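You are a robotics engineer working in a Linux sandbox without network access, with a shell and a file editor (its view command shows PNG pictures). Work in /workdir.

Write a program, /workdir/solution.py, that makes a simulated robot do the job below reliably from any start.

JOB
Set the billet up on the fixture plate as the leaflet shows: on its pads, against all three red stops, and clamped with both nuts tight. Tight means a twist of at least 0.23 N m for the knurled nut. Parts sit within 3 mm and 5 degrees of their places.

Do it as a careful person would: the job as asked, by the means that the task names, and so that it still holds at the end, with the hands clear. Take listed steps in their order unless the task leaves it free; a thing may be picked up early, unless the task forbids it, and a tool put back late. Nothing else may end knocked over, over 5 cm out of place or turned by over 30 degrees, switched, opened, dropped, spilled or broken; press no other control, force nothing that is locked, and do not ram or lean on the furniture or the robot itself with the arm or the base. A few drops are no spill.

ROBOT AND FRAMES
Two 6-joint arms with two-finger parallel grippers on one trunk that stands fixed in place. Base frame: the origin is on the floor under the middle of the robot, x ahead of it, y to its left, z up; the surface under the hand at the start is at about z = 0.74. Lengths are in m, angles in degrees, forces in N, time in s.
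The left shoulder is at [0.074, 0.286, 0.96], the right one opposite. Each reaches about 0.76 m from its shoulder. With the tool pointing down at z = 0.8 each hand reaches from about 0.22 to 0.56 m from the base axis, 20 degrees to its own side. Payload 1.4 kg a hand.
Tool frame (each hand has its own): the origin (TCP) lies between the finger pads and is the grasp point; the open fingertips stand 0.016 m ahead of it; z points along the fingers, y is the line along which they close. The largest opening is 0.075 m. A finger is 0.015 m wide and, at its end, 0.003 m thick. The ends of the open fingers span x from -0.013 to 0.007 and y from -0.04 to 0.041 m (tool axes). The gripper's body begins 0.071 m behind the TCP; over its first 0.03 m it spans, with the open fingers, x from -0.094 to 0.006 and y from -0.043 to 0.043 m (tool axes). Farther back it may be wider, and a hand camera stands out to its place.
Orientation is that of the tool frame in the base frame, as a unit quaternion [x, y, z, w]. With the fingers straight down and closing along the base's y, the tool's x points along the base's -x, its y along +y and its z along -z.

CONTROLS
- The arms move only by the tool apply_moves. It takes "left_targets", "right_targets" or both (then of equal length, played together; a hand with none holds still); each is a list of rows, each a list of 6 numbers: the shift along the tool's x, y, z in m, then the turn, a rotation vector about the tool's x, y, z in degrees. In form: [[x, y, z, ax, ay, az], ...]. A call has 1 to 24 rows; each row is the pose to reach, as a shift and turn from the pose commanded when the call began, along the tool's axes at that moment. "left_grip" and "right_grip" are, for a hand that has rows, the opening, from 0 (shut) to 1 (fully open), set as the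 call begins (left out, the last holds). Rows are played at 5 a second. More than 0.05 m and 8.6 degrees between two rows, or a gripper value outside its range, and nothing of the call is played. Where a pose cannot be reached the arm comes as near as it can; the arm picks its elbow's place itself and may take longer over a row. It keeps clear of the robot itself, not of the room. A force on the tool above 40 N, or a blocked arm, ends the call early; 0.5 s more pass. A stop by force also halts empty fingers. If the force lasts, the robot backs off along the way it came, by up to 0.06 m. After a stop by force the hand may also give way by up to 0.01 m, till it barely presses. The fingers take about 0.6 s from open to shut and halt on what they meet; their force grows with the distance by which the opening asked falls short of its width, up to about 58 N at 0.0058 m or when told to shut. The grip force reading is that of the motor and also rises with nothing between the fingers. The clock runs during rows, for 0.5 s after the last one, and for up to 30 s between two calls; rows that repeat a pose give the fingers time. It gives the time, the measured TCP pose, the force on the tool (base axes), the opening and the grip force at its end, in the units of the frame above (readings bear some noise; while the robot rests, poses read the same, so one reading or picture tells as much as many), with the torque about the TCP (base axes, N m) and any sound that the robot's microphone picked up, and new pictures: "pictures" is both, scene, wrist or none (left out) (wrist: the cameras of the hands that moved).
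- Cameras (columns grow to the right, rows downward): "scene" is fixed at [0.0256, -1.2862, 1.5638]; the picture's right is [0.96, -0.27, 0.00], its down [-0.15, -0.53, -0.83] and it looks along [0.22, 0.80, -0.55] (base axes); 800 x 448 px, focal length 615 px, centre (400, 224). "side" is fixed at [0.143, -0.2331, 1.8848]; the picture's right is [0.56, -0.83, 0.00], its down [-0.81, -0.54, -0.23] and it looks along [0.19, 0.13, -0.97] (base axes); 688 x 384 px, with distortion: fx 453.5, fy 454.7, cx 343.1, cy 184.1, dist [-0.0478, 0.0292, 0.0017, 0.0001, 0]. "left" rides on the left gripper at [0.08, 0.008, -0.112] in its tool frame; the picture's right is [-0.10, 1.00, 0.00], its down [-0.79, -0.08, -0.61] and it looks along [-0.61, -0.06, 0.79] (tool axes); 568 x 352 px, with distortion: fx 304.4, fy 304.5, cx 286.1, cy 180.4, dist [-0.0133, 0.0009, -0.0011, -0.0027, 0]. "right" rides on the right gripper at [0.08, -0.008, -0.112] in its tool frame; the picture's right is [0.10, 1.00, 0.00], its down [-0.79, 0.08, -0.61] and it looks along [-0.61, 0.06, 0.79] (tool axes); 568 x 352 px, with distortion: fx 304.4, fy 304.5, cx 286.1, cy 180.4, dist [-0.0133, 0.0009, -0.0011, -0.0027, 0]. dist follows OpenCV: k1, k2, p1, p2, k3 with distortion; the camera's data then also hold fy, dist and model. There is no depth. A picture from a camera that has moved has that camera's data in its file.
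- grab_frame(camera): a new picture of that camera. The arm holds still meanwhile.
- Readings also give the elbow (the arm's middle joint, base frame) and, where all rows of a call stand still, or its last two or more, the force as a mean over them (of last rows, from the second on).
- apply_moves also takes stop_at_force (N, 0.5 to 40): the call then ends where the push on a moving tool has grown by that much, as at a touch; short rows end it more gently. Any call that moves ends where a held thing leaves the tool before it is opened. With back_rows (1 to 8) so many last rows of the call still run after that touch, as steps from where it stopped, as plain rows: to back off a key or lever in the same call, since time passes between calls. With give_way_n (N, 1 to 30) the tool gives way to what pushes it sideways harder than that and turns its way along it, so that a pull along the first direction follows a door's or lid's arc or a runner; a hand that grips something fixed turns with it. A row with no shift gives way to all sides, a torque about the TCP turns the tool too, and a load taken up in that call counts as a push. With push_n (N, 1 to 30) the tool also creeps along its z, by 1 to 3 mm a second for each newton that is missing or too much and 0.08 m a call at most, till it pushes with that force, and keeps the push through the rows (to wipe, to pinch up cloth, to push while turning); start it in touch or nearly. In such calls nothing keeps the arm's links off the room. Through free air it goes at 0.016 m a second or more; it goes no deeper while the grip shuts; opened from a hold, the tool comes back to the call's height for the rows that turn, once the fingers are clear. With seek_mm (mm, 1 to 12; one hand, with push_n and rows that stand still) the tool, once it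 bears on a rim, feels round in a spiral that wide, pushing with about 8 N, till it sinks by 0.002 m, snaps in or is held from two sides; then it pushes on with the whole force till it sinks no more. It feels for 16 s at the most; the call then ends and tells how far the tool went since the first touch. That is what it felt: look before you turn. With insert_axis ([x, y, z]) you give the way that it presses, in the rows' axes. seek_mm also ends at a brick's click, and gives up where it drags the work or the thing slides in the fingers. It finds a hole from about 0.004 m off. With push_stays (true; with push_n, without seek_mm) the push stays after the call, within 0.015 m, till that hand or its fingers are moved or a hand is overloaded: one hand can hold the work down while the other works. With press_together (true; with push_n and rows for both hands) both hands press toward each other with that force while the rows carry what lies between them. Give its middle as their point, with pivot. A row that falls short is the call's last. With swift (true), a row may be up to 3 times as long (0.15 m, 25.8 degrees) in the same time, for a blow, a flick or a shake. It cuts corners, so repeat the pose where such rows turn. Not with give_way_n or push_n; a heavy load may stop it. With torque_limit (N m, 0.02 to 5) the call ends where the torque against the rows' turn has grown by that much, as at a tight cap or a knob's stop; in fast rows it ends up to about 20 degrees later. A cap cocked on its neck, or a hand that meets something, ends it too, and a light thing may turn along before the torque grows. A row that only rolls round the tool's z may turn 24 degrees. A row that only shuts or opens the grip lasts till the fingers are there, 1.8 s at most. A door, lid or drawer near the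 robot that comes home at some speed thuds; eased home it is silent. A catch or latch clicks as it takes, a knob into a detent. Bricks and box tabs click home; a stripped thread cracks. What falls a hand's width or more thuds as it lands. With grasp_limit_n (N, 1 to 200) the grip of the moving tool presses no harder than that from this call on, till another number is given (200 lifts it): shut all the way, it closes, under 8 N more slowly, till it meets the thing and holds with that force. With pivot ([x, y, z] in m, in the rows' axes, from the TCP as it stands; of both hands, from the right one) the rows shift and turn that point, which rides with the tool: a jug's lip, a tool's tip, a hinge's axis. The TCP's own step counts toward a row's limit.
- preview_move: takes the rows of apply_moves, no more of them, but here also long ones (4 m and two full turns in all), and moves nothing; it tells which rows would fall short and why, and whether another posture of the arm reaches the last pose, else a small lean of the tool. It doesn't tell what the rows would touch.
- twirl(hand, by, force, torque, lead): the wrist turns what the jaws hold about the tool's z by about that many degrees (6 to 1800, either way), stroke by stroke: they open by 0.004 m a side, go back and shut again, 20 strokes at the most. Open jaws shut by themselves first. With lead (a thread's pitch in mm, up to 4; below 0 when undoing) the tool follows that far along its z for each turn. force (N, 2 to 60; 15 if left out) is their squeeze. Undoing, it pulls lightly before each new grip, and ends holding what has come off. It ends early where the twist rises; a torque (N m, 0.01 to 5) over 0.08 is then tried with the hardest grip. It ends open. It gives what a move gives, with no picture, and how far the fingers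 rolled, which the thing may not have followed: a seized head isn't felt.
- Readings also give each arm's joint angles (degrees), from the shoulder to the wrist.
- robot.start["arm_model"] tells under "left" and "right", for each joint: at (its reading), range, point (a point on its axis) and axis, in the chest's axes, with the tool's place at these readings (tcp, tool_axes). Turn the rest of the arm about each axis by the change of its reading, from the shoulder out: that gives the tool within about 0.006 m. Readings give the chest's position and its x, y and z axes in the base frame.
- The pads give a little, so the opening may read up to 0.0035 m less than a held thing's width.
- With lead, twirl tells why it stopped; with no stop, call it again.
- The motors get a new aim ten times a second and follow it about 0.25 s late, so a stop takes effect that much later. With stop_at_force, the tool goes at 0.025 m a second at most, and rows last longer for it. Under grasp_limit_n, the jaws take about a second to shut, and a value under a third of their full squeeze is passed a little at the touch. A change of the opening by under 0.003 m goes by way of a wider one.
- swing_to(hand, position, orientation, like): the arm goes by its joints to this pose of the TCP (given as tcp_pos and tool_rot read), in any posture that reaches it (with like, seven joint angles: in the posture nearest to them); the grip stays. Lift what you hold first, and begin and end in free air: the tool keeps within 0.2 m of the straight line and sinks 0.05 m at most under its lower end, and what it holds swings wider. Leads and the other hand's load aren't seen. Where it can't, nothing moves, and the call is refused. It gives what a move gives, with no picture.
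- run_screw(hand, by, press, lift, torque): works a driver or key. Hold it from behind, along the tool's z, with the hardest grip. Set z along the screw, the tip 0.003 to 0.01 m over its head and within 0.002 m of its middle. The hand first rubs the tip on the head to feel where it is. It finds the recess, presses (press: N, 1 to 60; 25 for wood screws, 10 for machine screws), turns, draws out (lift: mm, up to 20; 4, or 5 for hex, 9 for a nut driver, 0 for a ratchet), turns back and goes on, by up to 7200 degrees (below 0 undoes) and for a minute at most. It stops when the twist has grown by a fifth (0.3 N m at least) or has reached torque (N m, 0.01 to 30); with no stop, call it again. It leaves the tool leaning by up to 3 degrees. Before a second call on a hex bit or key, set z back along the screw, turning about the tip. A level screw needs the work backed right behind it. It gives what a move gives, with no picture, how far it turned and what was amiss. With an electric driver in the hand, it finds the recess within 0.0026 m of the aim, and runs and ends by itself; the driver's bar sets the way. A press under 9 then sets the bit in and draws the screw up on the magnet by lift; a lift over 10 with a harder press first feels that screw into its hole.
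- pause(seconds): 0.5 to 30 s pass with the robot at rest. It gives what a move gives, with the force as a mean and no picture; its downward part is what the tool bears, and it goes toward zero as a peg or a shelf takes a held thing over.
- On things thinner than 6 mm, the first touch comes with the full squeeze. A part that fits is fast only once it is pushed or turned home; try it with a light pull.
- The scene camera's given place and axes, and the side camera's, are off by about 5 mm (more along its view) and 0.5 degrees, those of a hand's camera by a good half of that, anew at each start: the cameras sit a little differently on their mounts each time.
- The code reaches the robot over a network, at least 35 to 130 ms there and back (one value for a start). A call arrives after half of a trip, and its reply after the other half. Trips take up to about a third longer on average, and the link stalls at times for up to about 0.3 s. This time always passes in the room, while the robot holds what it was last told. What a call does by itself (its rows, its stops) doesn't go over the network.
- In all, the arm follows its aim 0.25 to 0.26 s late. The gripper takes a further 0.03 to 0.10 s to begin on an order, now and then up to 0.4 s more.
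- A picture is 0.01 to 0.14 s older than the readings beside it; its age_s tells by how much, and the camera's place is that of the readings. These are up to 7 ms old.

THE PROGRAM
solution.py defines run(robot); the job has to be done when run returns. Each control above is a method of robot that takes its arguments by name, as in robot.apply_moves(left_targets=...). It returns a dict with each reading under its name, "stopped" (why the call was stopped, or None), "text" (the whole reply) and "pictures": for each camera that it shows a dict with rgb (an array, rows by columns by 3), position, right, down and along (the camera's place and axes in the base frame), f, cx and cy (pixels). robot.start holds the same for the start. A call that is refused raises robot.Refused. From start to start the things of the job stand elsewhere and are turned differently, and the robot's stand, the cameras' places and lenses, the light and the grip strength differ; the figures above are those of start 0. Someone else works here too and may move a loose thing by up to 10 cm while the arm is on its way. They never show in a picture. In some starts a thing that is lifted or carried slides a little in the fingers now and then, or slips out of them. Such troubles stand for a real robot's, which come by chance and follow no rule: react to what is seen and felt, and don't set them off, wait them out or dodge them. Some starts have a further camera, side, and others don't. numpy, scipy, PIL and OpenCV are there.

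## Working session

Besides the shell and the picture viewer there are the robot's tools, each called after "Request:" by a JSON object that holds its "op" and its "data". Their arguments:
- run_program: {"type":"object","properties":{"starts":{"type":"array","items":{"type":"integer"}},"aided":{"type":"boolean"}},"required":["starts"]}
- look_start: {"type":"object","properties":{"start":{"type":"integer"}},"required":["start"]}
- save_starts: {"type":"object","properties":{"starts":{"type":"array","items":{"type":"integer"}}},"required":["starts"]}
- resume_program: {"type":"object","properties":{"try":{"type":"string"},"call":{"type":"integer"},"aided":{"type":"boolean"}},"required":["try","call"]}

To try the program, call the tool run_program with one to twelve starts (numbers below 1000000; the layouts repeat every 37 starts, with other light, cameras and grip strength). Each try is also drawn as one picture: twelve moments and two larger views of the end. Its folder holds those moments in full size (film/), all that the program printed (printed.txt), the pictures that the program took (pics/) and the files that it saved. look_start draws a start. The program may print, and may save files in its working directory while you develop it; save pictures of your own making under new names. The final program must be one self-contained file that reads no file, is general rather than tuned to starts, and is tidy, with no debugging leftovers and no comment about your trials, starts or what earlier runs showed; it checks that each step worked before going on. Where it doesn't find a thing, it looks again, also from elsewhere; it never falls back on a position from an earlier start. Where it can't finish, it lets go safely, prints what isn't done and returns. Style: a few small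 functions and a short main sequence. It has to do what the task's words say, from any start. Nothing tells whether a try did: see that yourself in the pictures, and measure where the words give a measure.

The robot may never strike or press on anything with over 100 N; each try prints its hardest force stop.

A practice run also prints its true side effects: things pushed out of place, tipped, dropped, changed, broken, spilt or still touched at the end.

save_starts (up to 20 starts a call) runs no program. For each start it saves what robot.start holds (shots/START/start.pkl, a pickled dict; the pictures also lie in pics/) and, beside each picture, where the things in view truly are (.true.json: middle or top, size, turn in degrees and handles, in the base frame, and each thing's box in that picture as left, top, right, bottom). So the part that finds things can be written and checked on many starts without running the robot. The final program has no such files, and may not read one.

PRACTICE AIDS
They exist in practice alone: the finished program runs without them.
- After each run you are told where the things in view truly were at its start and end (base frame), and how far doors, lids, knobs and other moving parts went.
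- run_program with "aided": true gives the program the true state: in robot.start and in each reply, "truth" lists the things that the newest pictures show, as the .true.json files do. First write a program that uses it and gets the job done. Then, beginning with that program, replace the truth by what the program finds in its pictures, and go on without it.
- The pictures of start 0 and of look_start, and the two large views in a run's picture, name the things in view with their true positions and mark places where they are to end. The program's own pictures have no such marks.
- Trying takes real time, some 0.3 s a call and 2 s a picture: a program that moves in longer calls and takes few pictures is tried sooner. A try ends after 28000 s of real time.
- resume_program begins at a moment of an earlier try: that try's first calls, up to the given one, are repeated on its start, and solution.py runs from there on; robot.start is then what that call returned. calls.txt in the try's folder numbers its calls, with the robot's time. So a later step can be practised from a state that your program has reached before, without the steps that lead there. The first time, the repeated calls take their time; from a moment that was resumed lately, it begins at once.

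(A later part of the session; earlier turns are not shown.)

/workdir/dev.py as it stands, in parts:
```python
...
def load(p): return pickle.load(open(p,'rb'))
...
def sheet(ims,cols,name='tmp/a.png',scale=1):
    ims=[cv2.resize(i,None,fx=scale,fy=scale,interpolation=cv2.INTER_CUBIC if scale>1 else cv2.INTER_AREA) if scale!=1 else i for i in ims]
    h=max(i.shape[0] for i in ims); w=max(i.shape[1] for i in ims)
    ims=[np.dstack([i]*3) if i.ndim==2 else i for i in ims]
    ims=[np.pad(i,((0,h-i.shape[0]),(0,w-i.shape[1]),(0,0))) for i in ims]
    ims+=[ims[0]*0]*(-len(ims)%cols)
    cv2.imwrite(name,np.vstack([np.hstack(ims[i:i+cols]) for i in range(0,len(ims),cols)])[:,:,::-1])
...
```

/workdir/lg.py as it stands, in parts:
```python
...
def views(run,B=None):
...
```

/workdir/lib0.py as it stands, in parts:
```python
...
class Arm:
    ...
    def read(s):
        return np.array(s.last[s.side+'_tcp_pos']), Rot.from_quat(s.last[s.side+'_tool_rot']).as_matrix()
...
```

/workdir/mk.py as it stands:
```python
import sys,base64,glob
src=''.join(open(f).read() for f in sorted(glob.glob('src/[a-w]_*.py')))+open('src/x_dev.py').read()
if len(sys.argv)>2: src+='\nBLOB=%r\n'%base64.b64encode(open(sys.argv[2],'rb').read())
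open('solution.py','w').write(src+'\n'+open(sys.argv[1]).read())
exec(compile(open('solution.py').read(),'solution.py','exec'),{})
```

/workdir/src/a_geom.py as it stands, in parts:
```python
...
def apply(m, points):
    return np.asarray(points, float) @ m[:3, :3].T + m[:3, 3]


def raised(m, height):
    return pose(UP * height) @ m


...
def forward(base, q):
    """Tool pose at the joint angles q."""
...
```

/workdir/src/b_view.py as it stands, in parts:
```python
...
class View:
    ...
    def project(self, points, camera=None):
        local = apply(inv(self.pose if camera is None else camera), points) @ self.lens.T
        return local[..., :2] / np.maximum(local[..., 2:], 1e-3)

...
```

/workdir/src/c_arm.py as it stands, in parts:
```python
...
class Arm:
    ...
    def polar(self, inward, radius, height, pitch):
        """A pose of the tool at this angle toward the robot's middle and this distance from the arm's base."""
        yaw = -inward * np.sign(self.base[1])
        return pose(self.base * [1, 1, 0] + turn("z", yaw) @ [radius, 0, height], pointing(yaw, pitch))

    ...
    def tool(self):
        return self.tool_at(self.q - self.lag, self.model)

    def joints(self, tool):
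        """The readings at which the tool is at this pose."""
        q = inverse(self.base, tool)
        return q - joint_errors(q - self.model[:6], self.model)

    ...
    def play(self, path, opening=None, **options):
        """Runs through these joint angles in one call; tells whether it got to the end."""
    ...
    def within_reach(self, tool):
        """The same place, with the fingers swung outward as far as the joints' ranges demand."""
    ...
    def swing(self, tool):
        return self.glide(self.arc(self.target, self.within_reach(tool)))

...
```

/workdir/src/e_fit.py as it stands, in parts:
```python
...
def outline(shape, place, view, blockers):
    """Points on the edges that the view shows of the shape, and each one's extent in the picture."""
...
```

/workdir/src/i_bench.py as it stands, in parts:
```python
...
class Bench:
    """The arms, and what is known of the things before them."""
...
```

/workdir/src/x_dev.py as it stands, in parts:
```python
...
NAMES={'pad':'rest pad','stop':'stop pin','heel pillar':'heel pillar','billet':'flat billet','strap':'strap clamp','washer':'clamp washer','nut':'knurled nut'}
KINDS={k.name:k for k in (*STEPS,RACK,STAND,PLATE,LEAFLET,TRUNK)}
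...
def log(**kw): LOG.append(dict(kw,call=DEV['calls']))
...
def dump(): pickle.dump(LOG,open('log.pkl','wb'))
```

```bash
cd /workdir && cat dev.py lay.py src/x_exp.py | head -150; free -m; nproc; du -sh runs; df -h . | tail -1
```

```text
import numpy as np, cv2, pickle, glob, json
from scipy.spatial.transform import Rotation as Rot
np.set_printoptions(precision=4, suppress=True, linewidth=200)
def load(p): return pickle.load(open(p,'rb'))
def Kd(pic): return np.array([[pic['f'],0,pic['cx']],[0,pic.get('fy',pic['f']),pic['cy']],[0,0,1.]]), np.array(pic.get('dist',np.zeros(5)),float)
def campose(pic):
    R=np.array([pic['right'],pic['down'],pic['along']]).T
    u,_,v=np.linalg.svd(R)
    return np.array(pic['position']),u@v
def proj(pic,P,pose=None):
    p,R=pose or campose(pic)
    K,d=Kd(pic)
    return cv2.projectPoints((np.asarray(P,float).reshape(-1,3)-p)@R,np.zeros(3),np.zeros(3),K,d)[0].reshape(-1,2)
def bird(pic,z,xs,ys,pose=None):
    X,Y=np.meshgrid(xs,ys,indexing='ij')
    uv=proj(pic,np.c_[X.ravel(),Y.ravel(),np.full(X.size,z)],pose).reshape(*X.shape,2).astype(np.float32)
    return cv2.remap(pic['rgb'],uv[...,0],uv[...,1],cv2.INTER_CUBIC)
def sheet(ims,cols,name='tmp/a.png',scale=1):
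    ims=[cv2.resize(i,None,fx=scale,fy=scale,interpolation=cv2.INTER_CUBIC if scale>1 else cv2.INTER_AREA) if scale!=1 else i for i in ims]
    h=max(i.shape[0] for i in ims); w=max(i.shape[1] for i in ims)
    ims=[np.dstack([i]*3) if i.ndim==2 else i for i in ims]
    ims=[np.pad(i,((0,h-i.shape[0]),(0,w-i.shape[1]),(0,0))) for i in ims]
    ims+=[ims[0]*0]*(-len(ims)%cols)
    cv2.imwrite(name,np.vstack([np.hstack(ims[i:i+cols]) for i in range(0,len(ims),cols)])[:,:,::-1])
def show(run,name='tmp/a.png',cols=3,sel=None,crop=None,scale=1):
    L=[l for l in load(glob.glob(f'runs/{run}_*/log.pkl')[0]) if l.get('pictures')]
    ims=[]
    for i,l in enumerate(L):
        if sel is not None and i not in sel: continue
        for k,p in l['pictures'].items():
            im=p['rgb']
            if crop: im=im[crop[0]:crop[1],crop[2]:crop[3]]
            im=cv2.resize(im,None,fx=scale,fy=scale,interpolation=cv2.INTER_CUBIC)
            cv2.putText(im,f"{i} {l['tag']}",(4,14),0,.5,(255,255,0),1); ims.append(im)
    sheet(ims,cols,name)
def overlay(v,pts,h=50,size=300,centre=None):
    uv=v.project(pts); u,w=(uv.mean(0) if centre is None else v.project(centre)).astype(int); u=int(np.clip(u,-100,660)); w=int(np.clip(w,-100,450))
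    im=np.pad(v.rgb,((300,300),(300,300),(0,0)))[w+300-h:w+300+h,u+300-h:u+300+h]
    im=(255*(cv2.resize(im,(size,size),interpolation=cv2.INTER_CUBIC)/255)**.7).astype(np.uint8)
    for a,b in (uv-[u-h,w-h]+.5)*size/2/h-.5: cv2.circle(im,(round(a),round(b)),1,(0,255,255),-1)
    return im
import sys,time,pickle,glob,json
for f in ('a_geom','b_view','c_arm','d_shapes','e_fit','f_parts','g_find','h_plan'): exec(open(f'src/{f}.py').read())
from dev import load,sheet,overlay
exec(open('src/x_exp.py').read())
np.set_printoptions(precision=3,suppress=True,linewidth=220)
def layout(st):
    T={}
    for f in glob.glob(f'shots/{st}/pics/*.true.json'):
        for t in json.load(open(f))['things']: T[t['name'],tuple(t['centre'])]=t
    class Rb: start=load(f'shots/{st}/start.pkl')
    arms=[Arm(Rb,s) for s in ('right','left')]
    p=load('tmp/plates.pkl')[st]
    return arms,pose([p[0],p[1],PLATE_TOP]),[Thing(*truth_place(t)) for t in T.values()]

import time
def hop(A,T,**kw):
    a,b=A.goal,A.joints(T); z=min(A.tool[2,3],T[2,3])
    for n in range(1,80):
        ps=[A.tool_at(a+(b-a)*k/n,A.model) for k in range(n+1)]
        ps=[raised(p,z-p[2,3]) if p[2,3]<z and A.room(raised(p,z-p[2,3]))>0 else p for p in ps]
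        d=np.array([untwist(inv(p)@q) for p,q in zip(ps,ps[1:])])
        if np.linalg.norm(d[:,:3],axis=1).max()<.045 and np.linalg.norm(d[:,3:],axis=1).max()<8: break
    return A.follow([A.joints(p) for p in ps[1:]],**kw)
def park(A): hop(A,pose([.25,A.base[1]*1.4,1.0],pointing(0,10)))
def resync(A):
    A.note(A.robot.swing_to(hand=A.side,position=A.read[:3,3].tolist(),orientation=Rotation.from_matrix(A.read[:3,:3]).as_quat().tolist(),like=A.reading('joint angles')) if 0 else (lambda T:(setattr(A,'aim',T),A.robot.swing_to(hand=A.side,position=T[:3,3].tolist(),orientation=Rotation.from_matrix(T[:3,:3]).as_quat().tolist(),like=list(A.reading('joint angles'))))[1])(A.read))
    A.bias=np.zeros(6)
def devcal(robot,arms,n=10):
    c=plate_hint(robot); rng=np.random.default_rng(2)
    for A in arms: park(A)
    for A in arms:
        views=[]
        while len(A.sightings)<n:
            az=heading(np.r_[c,0]-A.base)
            R=pointing(az+rng.uniform(-100,100),rng.uniform(-35,45),rng.uniform(-15,15))
            cam=R@[-0.08,0,0.112]; look=R@[-0.35,0,0.93]
            camz=rng.uniform(.95,1.10)
            aim=np.r_[c+rng.uniform(-1,1,2)*[.02,.04],.76]
            p=aim-look*(camz-.76)/-look[2]+cam
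            T=pose(p,R)
            if A.room(T)<3 or p[2]<.9 or p[0]<.24 or p[0]>c[0]+.17 or apply(T,[.08,0,-.112])[0]<.18 or look[2]>-.55 or apply(T,[-.094,0,-.071])[2]<.89 or apply(T,[-.094,0,-.071])[0]>c[0]+.25: continue
            hop(A,T); v=A.look(); views.append(v)
            s,P=guess_plate(v)
            cam,k=sight_plate(v,P,(.008,.006,.003),(.03,6))
            if s>25 and cam is not None: A.sightings.append((v,inv(P)@cam))
        A.tips=find_fingertips(views,A.mount)
        park(A)
    P=calibrate(arms,pose([*c,PLATE_TOP]))
    return P,c
def save_state(name,arms,**kw):
    pickle.dump(dict(arms=[{k:v for k,v in A.__dict__.items() if k not in('robot','sightings','reply')} for A in arms],**kw),open(name,'wb'))
def restore(robot,blob):
    import base64
    S=pickle.loads(base64.b64decode(blob)); arms=[]
    for d in S['arms']:
        A=Arm.__new__(Arm); A.__dict__.update(d); A.robot=robot; A.sightings=[]; A.note(robot.start); arms.append(A)
    return arms,S
def thing(r,name,near):
    ts=[t for t in r.get('truth',[]) if t['name']==name]
    return min(ts,key=lambda t:np.linalg.norm(np.array(t['centre'][:2])-near[:2])) if ts else None
def say(tag,A,name=None,look=True):
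    txt=A.reply['text']; st=A.reply['stopped']; f=np.round(A.reading('contact_force'),1)
    v=A.look() if look else None
    t=thing(A.reply,name,A.tool[:3,3]) if name else None
    log(tag,A.reply,tool=A.tool,cam=None if v is None else v.pose,txt=txt)
    print(tag,'tool',np.round(A.tool[:3,3]*1000,1),'f',f,'op',A.reading('opening'),st or '',(t['centre'],t['tilt'],t['foot_top_z']) if t else '')
    return v
def go(A,T,**kw): return A.glide(A.arc(A.tool_at(A.goal,A.model),T),**kw)
def truth_place(t):
    K={'rest pad':PAD,'stop pin':STOP,'heel pillar':PILLAR,'flat billet':BILLET,'strap clamp':STRAP,'clamp washer':WASHER,'knurled nut':NUT,'locator rack':RACK,'washer stand':STAND}[t['name']]
    c=np.array(t['centre'])
    if K is STAND: return K,pose([*c[:2],.74],turn('z',t['yaw']))
    R=turn('z',t['yaw']+180*(K is STRAP))@turn('y',0 if t['tilt']<30 else 90 if t['tilt']<130 else 180)
    p=c-R[:,2]*K.height/2
    if t['tilt']<30: p[2]=.758 if K is WASHER and p[2]>.755 else .747 if .744<p[2]<.749 else .74 if p[2]<.744 else p[2]
    return K,pose(p,R)
               total        used        free      shared  buff/cache   available
Mem:            3984         360        3428          13         421        3624
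Swap:              0           0           0
2
1.6G	runs
/dev/vda        252G  3.1G   79G   4% /
```

```bash
cd /workdir && cat > tmp/v1.py <<'E'
exec(open('lg.py').read())
V,N=views('022_start0')
ims=[]
for c,v in V.items():
    if 267<=c<=369:
        im=(255*(v.rgb/255)**.7).astype(np.uint8)
        im=cv2.resize(im[60:260,200:400],None,fx=2.5,fy=2.5,interpolation=cv2.INTER_CUBIC)
        for n in N:
            if n['call']==c and 'place' in n:
                for u,w in (v.project(outline(KINDS[n['kind']].shape,n['place'],v,[])[0])-[200,60]+.5)*2.5: cv2.circle(im,(round(u),round(w)),1,(0,255,255),-1)
        cv2.putText(im,str(c),(4,16),0,.6,(255,255,0),2); ims.append(im)
        print(c,[(np.round(t['centre'],4),t['tilt']) for t in v.truth if t['name']=='stop pin'], v.tool[:3,3]*1000)
sheet(ims,3)
E
python - < tmp/v1.py
```

```text
267 [(array([0.26, 0.14, 0.76]), 0), (array([0.54, 0.09, 0.76]), 0), (array([0.62, 0.22, 0.76]), 0)] [261.84 146.06 832.64]
274 [(array([0.26, 0.14, 0.76]), 0), (array([0.54, 0.09, 0.76]), 0), (array([0.62, 0.22, 0.76]), 0)] [256.78 148.46 788.38]
282 [(array([ 0.41, -0.19,  0.78]), 2), (array([0.54, 0.09, 0.76]), 0), (array([0.62, 0.22, 0.76]), 0)] [ 409.57 -189.12  816.63]
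290 [(array([ 0.41, -0.19,  0.78]), 4), (array([0.54, 0.09, 0.76]), 0), (array([0.62, 0.22, 0.76]), 0)] [ 408.07 -190.25  810.01]
312 [(array([ 0.41, -0.19,  0.78]), 4), (array([0.54, 0.09, 0.76]), 0), (array([0.62, 0.22, 0.76]), 0)] [ 407.9  -189.62  810.23]
369 [(array([ 0.43, -0.19,  0.77]), 90), (array([0.54, 0.09, 0.76]), 0), (array([0.62, 0.22, 0.76]), 0)] [ 374.72 -200.1   827.9 ]
```

View /workdir/tmp/a.png

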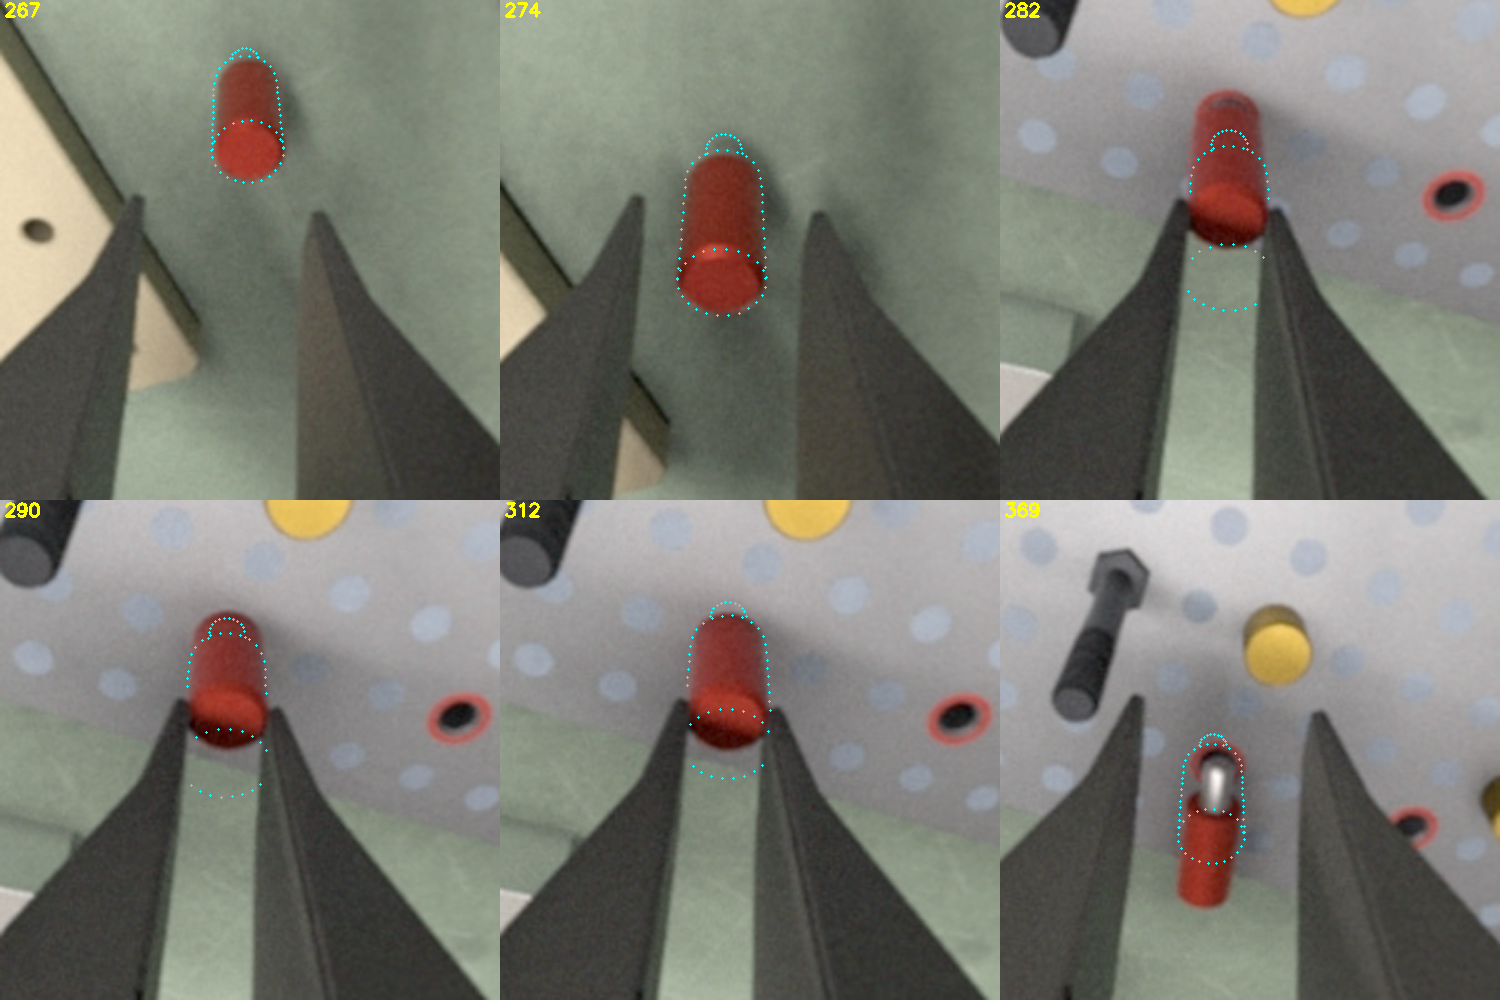

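```bash
cd /workdir && cat > tmp/v2.py <<'E'
exec(open('lg.py').read())
import os
for run in ['018_start13','018_start4','022_start0','022_start4','022_start20']:
    if not os.path.exists(f'runs/{run}/log.pkl'): continue
    L=load(f'runs/{run}/log.pkl'); T={l['call']:l['truth'] for l in L if 'view' in l}
    for n in L:
        if 'before' in n:
            k=KINDS[n['kind']]; c=apply(n['before'],[0,0,k.height/2])
            ts=[t for t in T[n['call']] if t['name']==NAMES[k.name]]
            if not ts: print('none'); continue
            t=min(ts,key=lambda t:np.linalg.norm(t['centre']-c))
            d=(t['centre']-c)*1000; s=(np.array(t['centre'])-apply(n['place'],[0,0,k.height/2]))*1000
            print(run[-7:],n['call'],k.name[:6].ljust(6),'true-before',d,'true-seen',s,'tilt',t['tilt'],n['line'].split('[')[2][:5], 'lean',round(np.degrees(np.arccos(-n['tool'][2,2]))))
E
python - < tmp/v2.py | cut -c1-150; python - <<'E'
import pickle
L=pickle.load(open('/workdir/runs/022_start0/log.pkl','rb'))
print([l['truth'] for l in L if 'view' in l][40][:3])
E
```

```text
_start0 112 pad    true-before [ 3.97 -2.34  3.9 ] true-seen [ 1.62 -2.07  2.49] tilt 1 1.33] lean 0
_start0 141 pad    true-before [ 2.4  -1.64  0.85] true-seen [ 2.58 -0.27 -0.15] tilt 0 1.37] lean 5
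_start0 178 pad    true-before [ 5.68 -2.12 -2.07] true-seen [ 5.93 -2.   -1.99] tilt 1 1.24] lean 50
_start0 186 pad    true-before [ 6.87 -2.34 -2.04] true-seen [ 6.94 -2.27 -2.2 ] tilt 1 1.35] lean 50
_start0 208 pad    true-before [ 6.37 -1.05 -2.76] true-seen [ 6.53 -0.87 -3.26] tilt 1 1.28] lean 50
_start0 282 stop   true-before [ -0.31  -0.89 -12.39] true-seen [ -0.42  -1.47 -12.61] tilt 2 0.65] lean 6
_start0 290 stop   true-before [  1.36  -1.16 -12.99] true-seen [  3.12   0.08 -11.52] tilt 4 0.83] lean 5
_start0 312 stop   true-before [  3.42  -0.57 -11.75] true-seen [ 6.2   0.17 -9.82] tilt 4 0.94] lean 4
_start0 592 stop   true-before [ 4.02  1.13 -3.27] true-seen [ 4.16  1.08 -3.26] tilt 1 1.93] lean 40
_start0 600 stop   true-before [ 4.16  1.17 -3.83] true-seen [ 4.13  1.16 -3.83] tilt 1 2.12] lean 40
_start4 120 pad    true-before [-3.8  -3.55  3.84] true-seen [-5.05 -5.22  2.49] tilt 0 1.52] lean 0
_start4 151 pad    true-before [-3.6  -0.54  0.66] true-seen [-3.43 -0.48  0.63] tilt 0 1.55] lean 0
_start4 181 pad    true-before [-1.56 -3.2  -0.62] true-seen [-2.   -2.86 -1.01] tilt 0 1.16] lean 5
_start4 189 pad    true-before [-1.46 -3.32 -1.63] true-seen [-1.56 -3.16 -1.77] tilt 0 1.11] lean 5
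_start4 226 stop   true-before [-2.5  -0.79  3.55] true-seen [-2.97 -0.57  3.18] tilt 0 0.94] lean 5
_start4 255 stop   true-before [-3.23 -1.9   2.91] true-seen [-3.15 -1.5   2.68] tilt 0 1.09] lean 0
_start4 289 stop   true-before [-2.51 -2.82  3.57] true-seen [-3.83 -1.2   1.47] tilt 0 1.34] lean 15
_start4 318 billet true-before [-4.12 -4.52  1.45] true-seen [-3.66 -4.67  1.26] tilt 4 1.19] lean 10
_start4 349 heel p true-before [-3.46 -3.22 -0.4 ] true-seen [-3.4  -2.38 -0.9 ] tilt 0 1.29] lean 0
_start4 387 heel p true-before [-5.42 -1.65 -2.43] true-seen [-5.62 -2.39 -1.77] tilt 1 0.92] lean 15
_start4 418 strap  true-before [-4.22 -2.8  -1.56] true-seen [-4.03 -2.74 -1.52] tilt 1 1.25] lean 10
_start4 454 strap  true-before [-6.55 -3.06 -0.8 ] true-seen [-6.38 -2.98 -0.76] tilt 1 1.54] lean 0
_start4 490 washer true-before [-5.3  -1.81  5.69] true-seen [-7.21 -3.16  4.2 ] tilt 2 1.32] lean 0
_start4 518 washer true-before [-4.05 -3.62  1.52] true-seen [-4.04 -3.9   1.3 ] tilt 1 1.17] lean 10
_start4 550 nut    true-before [-6.32 -3.22  3.35] true-seen [-6.02 -3.4   3.44] tilt 0 1.67] lean 0
_start4 673 nut    true-before [-5.91 -3.89  1.64] true-seen [-5.76 -3.79  1.79] tilt 1 1.74] lean 6
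start20 156 pad    true-before [ 6.02  5.22 -0.42] true-seen [ 6.1   5.6  -0.64] tilt 1 1.31] lean 0
start20 184 pad    true-before [6.81 6.54 1.99] true-seen [5.79 6.89 1.23] tilt 0 1.23] lean 5
start20 213 pad    true-before [ 8.04  5.41 -0.31] true-seen [ 8.04  5.41 -0.24] tilt 1 1.46] lean 60
start20 221 pad    true-before [4.83 6.61 0.01] true-seen [ 4.92  6.78 -1.59] tilt 16 1.16] lean 60
start20 255 stop   true-before [7.62 6.29 0.37] true-seen [7.61 5.98 0.58] tilt 1 1.4]  lean 10
start20 263 stop   true-before [7.36 5.97 1.04] true-seen [7.35 5.82 1.14] tilt 1 1.34] lean 10
start20 290 stop   true-before [5.47 4.33 0.27] true-seen [5.62 4.03 0.46] tilt 0 1.06] lean 0
start20 298 stop   true-before [6.29 5.03 0.66] true-seen [6.34 4.79 0.81] tilt 0 1.01] lean 0
start20 325 stop   true-before [10.45  6.71 -2.18] true-seen [10.57  6.3  -2.34] tilt 1 1.51] lean 25
start20 333 stop   true-before [ 9.3   6.32 -2.71] true-seen [ 9.3  6.2 -2.8] tilt 2 1.42] lean 24
start20 366 billet true-before [5.93 2.85 0.33] true-seen [6.39 3.01 0.5 ] tilt 1 1.4]  lean 20
start20 408 heel p true-before [5.52 3.96 3.56] true-seen [5.11 6.22 0.47] tilt 1 1.07] lean 25
start20 440 heel p true-before [ 8.15  6.61 -1.39] true-seen [ 8.28  5.95 -0.39] tilt 2 0.91] lean 29
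start20 470 strap  true-before [ 4.38  5.35 -2.64] true-seen [ 4.17  4.89 -2.97] tilt 1 1.46] lean 5
start20 501 strap  true-before [ 8.18  5.99 -0.47] true-seen [ 8.35  5.66 -0.66] tilt 1 1.44] lean 5
start20 534 washer true-before [ 8.13  4.87 -1.59] true-seen [ 9.14  5.29 -0.78] tilt 1 1.42] lean 5
start20 565 washer true-before [ 4.66  3.75 -5.74] true-seen [ 6.61  5.46 -3.57] tilt 1 1.38] lean 5
start20 596 nut    true-before [7.64 5.02 1.27] true-seen [7.35 4.86 1.06] tilt 1 1.57] lean 0
start20 716 nut    true-before [9.05 1.56 2.03] true-seen [8.75 0.84 1.58] tilt 5 1.8]  lean 7
start20 862 nut    true-before [6.61 6.06 0.76] true-seen [ 5.37  5.65 -0.07] tilt 1 1.52] lean 0
[{'name': 'rest pad', 'centre': [0.367, 0.264, 0.748], 'size': [0.016, 0.016, 0.027], 'yaw': -175.0, 'tilt': 90, 'foot_top_z': [0.737, 0.759]}, {'name': 'rest pad', 'centre': [0.333, 0.157, 0.761], 'size': [0.016, 0.016, 0.027], 'yaw': -91.0, 'tilt': 0, 'foot_top_z': [0.747, 0.774]}, {'name': 'rest pad', 'centre': [0.302, 0.048, 0.753], 'size': [0.016, 0.016, 0.027], 'yaw': 120.0, 'tilt': 0, 'foot_top_z': [0.74, 0.767]}]
```

```bash
cd /workdir && sed -n 110,140p runs/022_start0/notes.txt | cut -c1-150; echo; grep -v "checkpoint\|plugs\|refine" runs/022_start4/notes.txt | sed -n 1,100p | cut -c1-130
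```

```text
558 refine [1.74 1.62 1.45] [-0.1  0.5  0.2]
559 gripped 0.0152 [ 0.3  0.3 -0.4]
571 plugs 0
571 refine [1.6] [-0.7  5.1  0. ]
571 check [-0.   0.7  5.1 -0.1  0.   0. ]
571 --- checkpoint
571 plan stop left (-40, 0, 0) 6.3 10.5 direct
580 approach [(1.7, array([ 4.7, -9.4,  0.7])), (0.17, array([ 5.1, -2.7,  0.9]))]
580 refine [1.67 1.9 ] [-0.1  0.2  0.2]
585 refine [1.68 1.85 1.92] [-0.  -0.2 -0.5]
586 gripped 0.0149 [ 0.6  0.1 -0. ]
592 plugs 46
592 line up [-2.2 -0.9  1.2] [1.93] [-0.1 -0.1 -0.1]
598 insert 0 0 1.5 [ 1.7 -5.6 14.1] [ 1. -4.  1.]
600 plugs 48
600 line up [-2.5 -1.3  1.6] [2.12] [0. 0. 0.]
606 insert 0 0 0.7 [ 1.7  0.2 11.5] [-3.  3.  3.]
613 insert 1 0 2.7 [-0.5 -0.6  1.2] [ 0. -0. -1.]
619 plugs 54
619 refine [2.46] [-0.3 -0.5 -0. ]
619 check [-0.3 -0.5 -0.   0.   0.   0. ]
619 --- checkpoint
619 TROUBLE no way was found to carry the stop
682 search all [(1.13, array([ 0.463, -0.006,  0.748]), 0.0)]
682 --- checkpoint
682 TROUBLE no way was found to carry the stop
744 search all [(1.13, array([ 0.463, -0.006,  0.748]), 0.0)]
744 --- checkpoint
744 TROUBLE no way was found to carry the stop
806 search all [(1.13, array([ 0.463, -0.006,  0.748]), 0.0)]
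806 --- checkpoint

100 stock [14, 12] lea0.80 rac1.54 was1.11 bil1.01 str1.54 str1.43 nut1.60 nut1.40 sto1.18 sto1.11 sto0.90 pad1.14 pad1.06 pad0.45
100 plan pad right (0, 0, 0) 0.2 0.4 direct
107 approach [(1.55, array([-0.4,  2.9,  0.5])), (0.25, array([ 9.7, 10.4, -5.6]))]
114 gripped 0.0147 [ 0.5 -0.2 -0.7]
120 line up [-1.6  1.8 -1.8] [1.52] [-2.1  0.3 -1.3]
125 insert 0 0 0.4 [1.  1.8 2.1] [ 0. -1.  0.]
131 check [-0.2  0.  -0.   0.   0.   0. ]
131 plan pad left (0, 0, 0) 0.4 0.6 direct
138 approach [(1.66, array([-2.1, -0.7, -1.8])), (0.35, array([-1.2, 11.4, -5.7]))]
145 gripped 0.0147 [-0.3  0.6 -0. ]
151 line up [-2.6 -1.7 -1.5] [1.55] [-0.  -0.2 -0. ]
157 insert 0 0 1.1 [ 0.4 -0.9  1.3] [-0.  0.  0.]
161 check [-0.5  0.4 -0.   0.   0.   0. ]
161 plan pad left (5, 0, 0) 0.5 0.7 direct
169 approach [(1.9, array([ 0. , -2.2,  0.8])), (0.31, array([ 1.9, -9.2, -5.3]))]
174 gripped 0.015 [-0.6  0.  -0.4]
181 line up [-2.6 -1.3 -2.3] [1.16] [-0.6  0.1 -0.3]
187 insert 0 0 1.7 [ 0.7 -1.4 14.3] [ 1. -0.  9.]
189 line up [-2.5 -1.3 -2.1] [1.11] [-0.2 -0.  -0.1]
195 insert 0 0 0.8 [-1.4  0.6  2.2] [ 3. -2.  3.]
201 check [ 0.1  0.1 -0.   0.   0.   0. ]
201 plan stop left (5, 0, 0) 0.2 0.4 direct
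208 approach [(1.2, array([-2.9, -3. , -2.9])), (0.28, array([  8.5,  -7.3, -14.1]))]
219 gripped 0.0154 [-4.1  0.6 -5.1]
226 line up [-2.9 -1.5 -2.6] [0.94] [-0.5  0.2 -0.3]
232 insert 0 0 1.8 [ 0.9 -0.   1.5] [ 1. -1. -0.]
236 check [-0.3  0.1 -0.   0.   0.   0. ]
236 plan stop left (0, 0, 0) 0.3 0.7 direct
242 approach [(1.68, array([-2.2, -2. , -2.9])), (0.28, array([ -0.5,   7.7, -14.3]))]
249 gripped 0.015 [ 0.7  0.3 -0.9]
255 line up [-2.4 -1.2 -2. ] [1.09] [-0.4 -0.2 -0.2]
261 insert 0 0 1.3 [-0.4 -0.7  3.9] [ 0. -0. -0.]
265 check [ 0.3  0.8 -0.   0.   0.   0. ]
265 plan stop left (15, 0, 0) 0.5 1.0 direct
273 approach [(1.24, array([ 2.9, -3. , -1.5])), (0.27, array([ 20.3,  -3.9, -14.2]))]
283 gripped 0.015 [-0.2  0.6  0.5]
289 line up [-2.3 -1.4 -1.7] [1.34] [-2.6 -0.2 -1.5]
295 insert 0 0 1.1 [-0.1 -0.9 -1.3] [-1.  0.  2.]
298 check [-0.3  0.1 -0.   0.   0.   0. ]
298 plan billet right (10, 0, 0) 2.3 4.9 direct
306 approach []
313 gripped 0.0576 [-0.5  0.1 -1. ]
318 line up [-1.1  1.5 -0.4] [1.19] [-0.2  0.5 -0.2]
322 billet low [-5.1 -3.9  0.7] [-1. -1. -4.]
323 billet [1.1 2.6 0.1] [-5. -5. -3.]
324 billet [ 0.9  2.4 -1.6] [-4. -4.  1.]
325 billet [ 0.8  2.2 -2.7] [1. 0. 2.]
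332 check [ 1.  -0.8 -0.   0.   0.  -0.9]
332 plan heel pillar left (0, 0, 0) 0.1 0.8 direct
338 approach [(1.42, array([ 2. , -1.4,  0.6])), (0.08, array([ 14.4,  -1.3, -18.3]))]
343 gripped 0.0192 [-0.3 -0.2 -1.1]
349 line up [-2.1 -0.6 -1.6] [1.29] [-0.8 -0.1 -0.5]
355 insert 0 0 1.2 [0.1 0.5 1.5] [-0. -0. -0.]
361 check [-0.  -0.3  0.   0.   0.   0. ]
361 plan heel pillar left (15, 0, 0) 0.5 1.0 direct
369 approach [(0.82, array([-3.5, -2.6, -0.7])), (0.06, array([  5. ,  32.8, -18.5]))]
381 gripped 0.0195 [-1.3  0.3 -1. ]
387 line up [-1.2 -0.7 -0.8] [0.92] [0.8 0.4 0.5]
393 insert 0 0 1.4 [-0.3 -0.5  1.8] [ 2. -2.  2.]
399 check [ 0.3 -0.3  0.   0.   0.   0. ]
399 plan strap right (10, 180, -3) 0.5 1.2 direct
407 approach [(0.5, array([0.9, 1.3, 0.4]))]
412 gripped 0.0256 [ 0.1 -0.5  0.3]
418 line up [-1.7  0.8 -0.6] [1.25] [0.1 0.2 0. ]
424 insert 0 0 2.5 [-0.5  0.2  1.2] [1. 3. 3.]
434 check [-1.3 -0.5  0.1  0.   0.   0. ]
434 plan strap right (0, 0, -3) 0.8 1.4 direct
440 approach [(0.98, array([2.9, 0.5, 0.2]))]
448 gripped 0.0256 [ 0.6 -0.7 -0.5]
454 line up [ 0.2  0.4 -0.9] [1.54] [0.1 0.2 0. ]
460 insert 0 0 1.4 [1.  0.9 2.2] [ 0.  1. -1.]
470 check [ 0.9 -0.8  0.   0.   0.   0.3]
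470 plan washer right (0, 0, 0) 0.2 0.6 direct
475 approach [(1.27, array([ 0.1,  1.9, -1.9]))]
485 gripped 0.0221 [ 2.7 -1.8  5. ]
490 line up [-0.   0.  -1.7] [1.32] [-2.3  0.2 -1.5]
494 insert 0 0 0.6 [1.2 0.6 3.4] [ 0.  0. -0.]
497 check [-0.  0. -0.  0.  0.  0.]
497 plan washer right (10, 0, 0) 0.3 0.8 direct
502 approach [(1.28, array([ 0.2,  4.3, -2.5]))]
511 gripped 0.0227 [-0.9 -0.8 -0.2]
518 line up [-2.   1.1 -0.8] [1.17] [-0.2  0.2 -0.2]
521 insert 0 0 0.5 [0.5 1.6 2.9] [ 0. -1.  1.]
527 check [-0.8 -0.9 -0.   0.   0.   0. ]
527 plan nut right (0, 0, 0) 0.1 0.3 direct
533 approach [(1.69, array([ 3.4,  2.8, -2.5]))]
544 gripped 0.0278 [0.6 0.3 1.2]
550 line up [-0.5  0.6 -1.7] [1.67] [0.2 0.3 0.1]
556 insert 0 0 0.8 [1.  0.8 4.7] [1. 0. 5.]
557 CALL right joints allow a turn about the tool's z of: [160.0, -70.0] | stopped in row 11 (right hand): the held thing left the
560 thread 175 17.8 [-1. -1. -1.]
563 TROUBLE the nut slipped out of the fingers
577 search 3 [(1.4, array([ 0.568, -0.321,  0.75 ]), 1.0)]
589 search 7 [(1.33, array([ 0.568, -0.321,  0.75 ]), 1.0)]
651 search all [(1.46, array([ 0.568, -0.32 ,  0.75 ]), 1.0)]
651 plan nut right (5, 0, 0) 0.5 0.7 direct
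656 approach [(1.86, array([ 1. ,  1.2, -2.9]))]
667 gripped 0.0288 [0.9 0.3 2.6]
673 line up [-0.8  1.  -1.9] [1.74] [ 0.2 -0.   0.1]
679 insert 0 0 13.5 [ 2.5  1.6 24.6] [ 1.  0. 24.]
```

```bash
cd /workdir && cat > tmp/v3.py <<'E'
exec(open('lg.py').read())
L=load('runs/022_start0/log.pkl')
for n in L:
    if 'settle' in n and (141<=n['call']<=192 or 282<=n['call']<=296):
        print(n['call'],n['settle'],'err',n['err'],'cmd-q',n['cmd']-n['q'],'miss',1000*n['miss'])
E
python - < tmp/v3.py
```

```text
141 0 err [ 0.07 -1.32  3.64 -2.43  0.01 -0.04] cmd-q [ 0.1   0.72 -0.56  0.18  0.07  0.21] miss [ 0.5  -1.76  4.54]
142 1 err [ 0.07 -1.27  0.98 -0.18  0.01 -0.07] cmd-q [ 0.11 -0.55  0.42 -0.01  0.12  0.1 ] miss [-0.47 -0.23 -6.63]
143 2 err [ 0.07  0.38 -0.8   0.16  0.01 -0.08] cmd-q [ 0.17 -0.17 -0.38  0.16  0.17  0.02] miss [-1.39  1.18 -0.09]
144 3 err [ 0.07  0.38 -0.51 -0.07  0.01 -0.08] cmd-q [ 0.18  0.18 -0.86  0.04  0.19  0.05] miss [-1.24  0.95  1.17]
145 4 err [ 0.07  0.05  1.27 -0.34  0.01  0.  ] cmd-q [ 0.23  0.22  0.41 -0.3   0.21  0.08] miss [ 1.8  -3.79  5.75]
146 5 err [-0.   -0.22 -0.39  0.44 -0.13  0.02] cmd-q [ 0.11 -0.   -0.    0.18 -0.02  0.11] miss [-0.6   0.23 -3.58]
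147 0 err [-0.    0.75 -1.33  0.88 -0.26  0.04] cmd-q [ 0.18  1.18 -0.49 -0.01 -0.15  0.12] miss [-0.78 -0.19  0.56]
159 0 err [-0.34 -0.09 -0.43 -0.22  0.17  0.06] cmd-q [ 0.    0.13 -0.03 -0.48  0.28  0.  ] miss [-3.54  0.49 -1.12]
160 1 err [-0.34 -0.09 -0.13  0.55 -0.08 -0.16] cmd-q [-0.31  0.06 -0.15  0.08  0.2  -0.15] miss [ 0.51  1.85 -0.99]
161 2 err [ 0.18 -0.15 -0.04 -0.11 -0.13 -0.16] cmd-q [-0.12 -0.11 -0.19 -0.07  0.07 -0.22] miss [-0.98 -1.58 -0.3 ]
162 0 err [ 0.31  0.38  0.   -0.49 -0.13  0.01] cmd-q [ 0.02  0.41 -0.15 -0.41  0.07 -0.  ] miss [-0.01 -1.88  2.5 ]
163 1 err [ 0.29  0.35  0.12 -0.56 -0.23  0.16] cmd-q [ 0.05  0.76 -0.02 -1.01 -0.16  0.15] miss [ 0.72 -1.73  2.84]
164 2 err [ 0.13  0.25  0.23 -0.69 -0.23  0.09] cmd-q [ 0.18  1.01  0.21 -1.7  -0.36  0.1 ] miss [ 0.67 -0.88  2.63]
165 3 err [ 0.05  0.27  0.11 -0.36 -0.31  0.09] cmd-q [ 0.23  1.32  0.3  -2.02 -0.7   0.21] miss [ 1.01 -0.48  2.41]
166 0 err [ 0.16  0.52 -0.29  0.16 -0.52  0.8 ] cmd-q [ 0.21  1.24  0.38 -2.14 -0.77  0.22] miss [ 1.56 -1.44  3.02]
167 1 err [ 0.11  0.47 -0.25  0.16 -0.61  0.77] cmd-q [ 0.32  1.71  0.13 -1.97 -1.38  0.96] miss [ 1.73 -1.26  3.03]
168 2 err [ 0.05  0.32 -0.03 -0.27 -0.77  0.29] cmd-q [ 0.38  2.03  0.1  -2.26 -2.14  1.24] miss [ 1.27 -1.35  3.41]
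169 3 err [ 0.05  0.22  0.19 -0.56 -0.7   0.29] cmd-q [ 0.45  2.25  0.28 -2.82 -2.73  1.6 ] miss [ 1.46 -1.14  3.39]
175 0 err [-0.69 -0.37  0.74 -0.33  1.8  -1.09] cmd-q [-0.06  0.1   0.43 -0.62 -0.22  0.15] miss [12.08  5.14  0.02]
176 1 err [-0.14 -0.33 -0.37  0.44  0.44 -0.36] cmd-q [-0.19 -0.19  0.06 -0.18  0.1  -0.07] miss [ 1.53  3.   -4.31]
177 2 err [-0.02 -0.31 -0.25  0.08  0.02 -0.16] cmd-q [-0.21 -0.5  -0.17 -0.14  0.12 -0.23] miss [-0.85  1.97 -4.33]
178 0 err [-0.36  0.2  -0.59 -0.1  -0.24 -0.39] cmd-q [-0.21 -0.5  -0.17 -0.14  0.12 -0.23] miss [ 0.92  4.5  -2.  ]
179 1 err [-0.06  0.21 -0.07 -0.17 -0.25 -0.01] cmd-q [-0.27 -0.29 -0.24 -0.31 -0.13 -0.24] miss [-0.37  0.28  1.13]
180 2 err [ 0.06  0.21 -0.02 -0.2  -0.25  0.06] cmd-q [-0.21 -0.09 -0.27 -0.52 -0.29 -0.19] miss [-1.27 -0.47  1.32]
181 3 err [0.13 0.19 0.05 0.03 0.03 0.06] cmd-q [-0.08  0.07 -0.21 -0.45 -0.23 -0.15] miss [-0.59 -1.39  2.2 ]
182 4 err [0.13 0.19 0.06 0.22 0.1  0.06] cmd-q [-0.04  0.27 -0.16 -0.23 -0.12 -0.09] miss [-0.05 -1.86  2.78]
183 5 err [ 0.13  0.19 -0.15  0.55  0.15  0.06] cmd-q [ 0.03  0.47 -0.32  0.32  0.02 -0.  ] miss [-0.03 -1.66  2.38]
186 0 err [ 0.09 -0.24 -0.06  0.2   0.13  0.11] cmd-q [-0.04 -0.3  -0.35  0.45 -0.09 -0.02] miss [-0.77 -0.01 -2.14]
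187 1 err [ 0.06 -0.13 -0.08 -0.12  0.09  0.11] cmd-q [-0.02 -0.42 -0.44  0.29 -0.    0.08] miss [-1.07  0.86 -2.13]
188 2 err [ 0.06  0.06  0.19 -0.78  0.09  0.11] cmd-q [ 0.04 -0.37 -0.23 -0.49  0.15  0.22] miss [-1.08  0.88 -0.42]
189 3 err [ 0.06  0.11  0.14 -0.04 -0.12 -0.09] cmd-q [ 0.14 -0.26 -0.1  -0.49 -0.03  0.05] miss [-0.23 -1.28  1.8 ]
190 4 err [-0.12  0.11 -0.21  0.29 -0.12 -0.09] cmd-q [-0.02 -0.17 -0.31 -0.21 -0.12  0.01] miss [0.72 0.54 0.47]
191 5 err [-0.12  0.11 -0.17  0.24 -0.12 -0.11] cmd-q [-0.09 -0.06 -0.46 -0.01 -0.25 -0.15] miss [0.8  0.45 0.63]
282 0 err [ 0.04  0.8   0.13 -0.38  0.16 -0.1 ] cmd-q [-0.12  0.19  0.37 -0.26 -0.02 -0.47] miss [1.   0.61 5.43]
283 1 err [ 0.06  0.01 -0.02  0.34  0.21  0.18] cmd-q [-0.07  0.19  0.35  0.08  0.2  -0.22] miss [ 1.15  0.48 -0.12]
284 2 err [ 0.05  0.06 -0.18  0.51  0.18  0.17] cmd-q [-0.28  0.29  0.17  0.58  0.26 -0.18] miss [ 0.98  0.38 -0.45]
285 3 err [ 0.05 -0.04 -0.06  0.42  0.18  0.21] cmd-q [-0.05  0.21  0.13  0.96  0.47  0.17] miss [ 1.18  0.41 -0.59]
286 4 err [ 0.05 -0.1   0.03  0.27  0.09 -0.18] cmd-q [-0.09  0.11  0.16  1.24  0.53 -0.15] miss [ 0.94  0.4  -0.59]
287 5 err [ 0.05 -0.08  0.01  0.25  0.09 -0.12] cmd-q [-0.07  0.07  0.15  1.49  0.63 -0.14] miss [ 0.81  0.31 -0.56]
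290 0 err [ 0.06 -0.24 -0.37  0.31 -0.05 -0.11] cmd-q [-0.06 -0.46  0.01  1.67  0.48 -0.24] miss [-1.47 -0.94 -2.86]
291 1 err [ 0.06 -0.18  0.22 -0.6  -0.05 -0.11] cmd-q [-0.01 -0.61  0.23  1.06  0.48 -0.25] miss [-1.39 -0.91 -0.06]
292 2 err [ 0.06  0.04  0.04 -0.41 -0.04  0.12] cmd-q [ 0.06 -0.57  0.25  0.7   0.52 -0.13] miss [-1.18 -1.01  0.52]
293 3 err [ 0.06  0.04  0.07 -0.41 -0.04  0.12] cmd-q [ 0.1  -0.57  0.34  0.27  0.47 -0.04] miss [-1.01 -0.96  0.62]
294 4 err [ 0.04  0.04  0.03 -0.28 -0.04  0.12] cmd-q [ 0.1  -0.5   0.34  0.01  0.41  0.03] miss [-0.78 -0.74  0.43]
295 5 err [ 0.03  0.08 -0.3   0.11 -0.04  0.05] cmd-q [ 0.14 -0.42  0.04  0.12  0.34  0.02] miss [-1.1  -0.72 -0.59]
```

```bash
cd /workdir && cat > tmp/e30.py <<'E'
def run(robot):
    B=Bench(robot); rng=np.random.default_rng(1); R=[]
    for A in B.arms: A.swing(A.home)
    for A in B.arms:
        for pi,(inw,rad,pitch) in enumerate(((10,.3,0),(30,.42,10),(0,.55,45))):
            T=A.within_reach(A.polar(inw,rad,.89,pitch)); A.swing(T); g0=A.joints(T)
            up=(A.joints(A.within_reach(raised(T,.012)))-g0)
            sg=np.sign(up+1e-9)
            V={'plain':[0*up,0*up],
               'vert3':[up,up,up*2/3,up/3,0*up,0*up],
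               'vert6':[up,up,*[up*k/6 for k in range(5,-1,-1)],0*up],
               'joint':[sg*1.2,sg*1.2,sg*.8,sg*.4,0*up,0*up],
               'joint1':[sg*1.2,sg*1.2,0*up,0*up],
               'jointslow':[sg*1.2,sg*1.2,*[sg*k*.15 for k in range(7,-1,-1)],0*up],
               'dither':[sg*a for a in (1,1,-.8,-.8,.65,.65,-.5,-.5,.4,.4,-.3,-.3,.2,.2,-.1,-.1,0,0)]}
            for name,rows in V.items():
                for k in range(8):
                    g=g0+rng.uniform(-.25,.25,6)
                    A.play([g+r for r in rows])
                    R.append((A.side,pi,name,g,A.q.copy(),(A.read[:3,3]-forward(A.base,g)[:3,3])*1000,sg))
        A.swing(A.home)
    pickle.dump(R,open('R.pkl','wb'))
E
python mk.py tmp/e30.py
```

```text
(no output)
```

Request:
{"op": "run_program", "data": {"starts": [0,4], "aided": true}}

```text
start 0: the program ran to its end; ended at 765 s after 346 calls; force stops 0; side effects: none; picture: runs/023_start0/film.png
truly, at the start (base frame, m): rest pad middle [0.367, 0.264, 0.748], turned -175.0 degrees; rest pad middle [0.333, 0.157, 0.761], turned -91.0 degrees; rest pad middle [0.302, 0.048, 0.753], turned 120.0 degrees; stop pin middle [0.263, 0.144, 0.762], turned -88.0 degrees; stop pin middle [0.542, 0.089, 0.762], turned 56.0 degrees; stop pin middle [0.62, 0.221, 0.762], turned -27.0 degrees; heel pillar middle [0.483, -0.028, 0.769], turned -129.0 degrees; heel pillar middle [0.214, -0.019, 0.769], turned 44.0 degrees; flat billet middle [0.558, -0.233, 0.755], turned 1.0 degrees; strap clamp middle [0.324, -0.417, 0.746], turned -114.0 degrees; clamp washer middle [0.507, -0.435, 0.76], turned -89.0 degrees; strap clamp middle [0.309, -0.578, 0.746], turned 39.0 degrees; clamp washer middle [0.508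, -0.491, 0.76], turned -89.0 degrees; knurled nut middle [0.504, -0.339, 0.75], turned -50.0 degrees; knurled nut middle [0.46, -0.578, 0.75], turned 76.0 degrees; locator rack middle [0.383, 0.156, 0.75], turned -91.0 degrees
truly, at the end (base frame, m): rest pad middle [0.367, 0.264, 0.748], turned -175.0 degrees; rest pad middle [0.333, 0.157, 0.761], turned -91.0 degrees; rest pad middle [0.302, 0.048, 0.753], turned 120.0 degrees; stop pin middle [0.263, 0.144, 0.762], turned -88.0 degrees; stop pin middle [0.542, 0.089, 0.762], turned 56.0 degrees; stop pin middle [0.62, 0.221, 0.762], turned -27.0 degrees; heel pillar middle [0.483, -0.028, 0.769], turned -129.0 degrees; heel pillar middle [0.214, -0.019, 0.769], turned 44.0 degrees; flat billet middle [0.558, -0.233, 0.755], turned 1.0 degrees; strap clamp middle [0.324, -0.417, 0.746], turned -114.0 degrees; clamp washer middle [0.507, -0.435, 0.76], turned -89.0 degrees; strap clamp middle [0.309, -0.578, 0.746], turned 39.0 degrees; clamp washer middle [0.508, -0.491, 0.76], turned -89.0 degrees; knurled nut middle [0.504, -0.339, 0.75], turned -50.0 degrees; knurled nut middle [0.46, -0.578, 0.75], turned 76.0 degrees; washer stand middle [0.507, -0.463, 0.751], turned -89.0 degrees

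start 4: the program ran to its end; ended at 767 s after 346 calls; force stops 0; side effects: none; picture: runs/023_start4/film.png
truly, at the start (base frame, m): rest pad middle [0.238, 0.353, 0.753], turned -120.0 degrees; rest pad middle [0.4, 0.187, 0.753], turned -41.0 degrees; rest pad middle [0.227, 0.094, 0.753], turned 118.0 degrees; stop pin middle [0.596, 0.347, 0.762], turned -165.0 degrees; stop pin middle [0.539, 0.171, 0.762], turned -92.0 degrees; stop pin middle [0.473, 0.162, 0.762], turned 121.0 degrees; heel pillar middle [0.287, 0.364, 0.769], turned -176.0 degrees; heel pillar middle [0.496, 0.116, 0.769], turned 140.0 degrees; flat billet middle [0.548, -0.061, 0.755], turned -47.0 degrees; strap clamp middle [0.286, -0.205, 0.746], turned 71.0 degrees; clamp washer middle [0.552, -0.192, 0.76], turned -120.0 degrees; strap clamp middle [0.289, -0.351, 0.746], turned -103.0 degrees; clamp washer middle [0.523, -0.241, 0.76], turned -120.0 degrees; knurled nut middle [0.487, -0.332, 0.75], turned -35.0 degrees; knurled nut middle [0.564, -0.321, 0.75], turned 97.0 degrees; locator rack middle [0.39, 0.29, 0.75], turned -90.0 degrees
truly, at the end (base frame, m): rest pad middle [0.238, 0.353, 0.753], turned -120.0 degrees; rest pad middle [0.4, 0.187, 0.753], turned -41.0 degrees; rest pad middle [0.227, 0.094, 0.753], turned 118.0 degrees; stop pin middle [0.596, 0.347, 0.762], turned -165.0 degrees; stop pin middle [0.539, 0.171, 0.762], turned -92.0 degrees; stop pin middle [0.473, 0.162, 0.762], turned 121.0 degrees; heel pillar middle [0.287, 0.364, 0.769], turned -176.0 degrees; heel pillar middle [0.496, 0.116, 0.769], turned 140.0 degrees; flat billet middle [0.548, -0.061, 0.755], turned -47.0 degrees; strap clamp middle [0.286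, -0.205, 0.746], turned 71.0 degrees; clamp washer middle [0.552, -0.192, 0.76], turned -120.0 degrees; strap clamp middle [0.289, -0.351, 0.746], turned -103.0 degrees; clamp washer middle [0.523, -0.241, 0.76], turned -120.0 degrees; knurled nut middle [0.487, -0.332, 0.75], turned -35.0 degrees; knurled nut middle [0.564, -0.321, 0.75], turned 97.0 degrees; locator rack middle [0.39, 0.29, 0.75], turned -90.0 degrees
```

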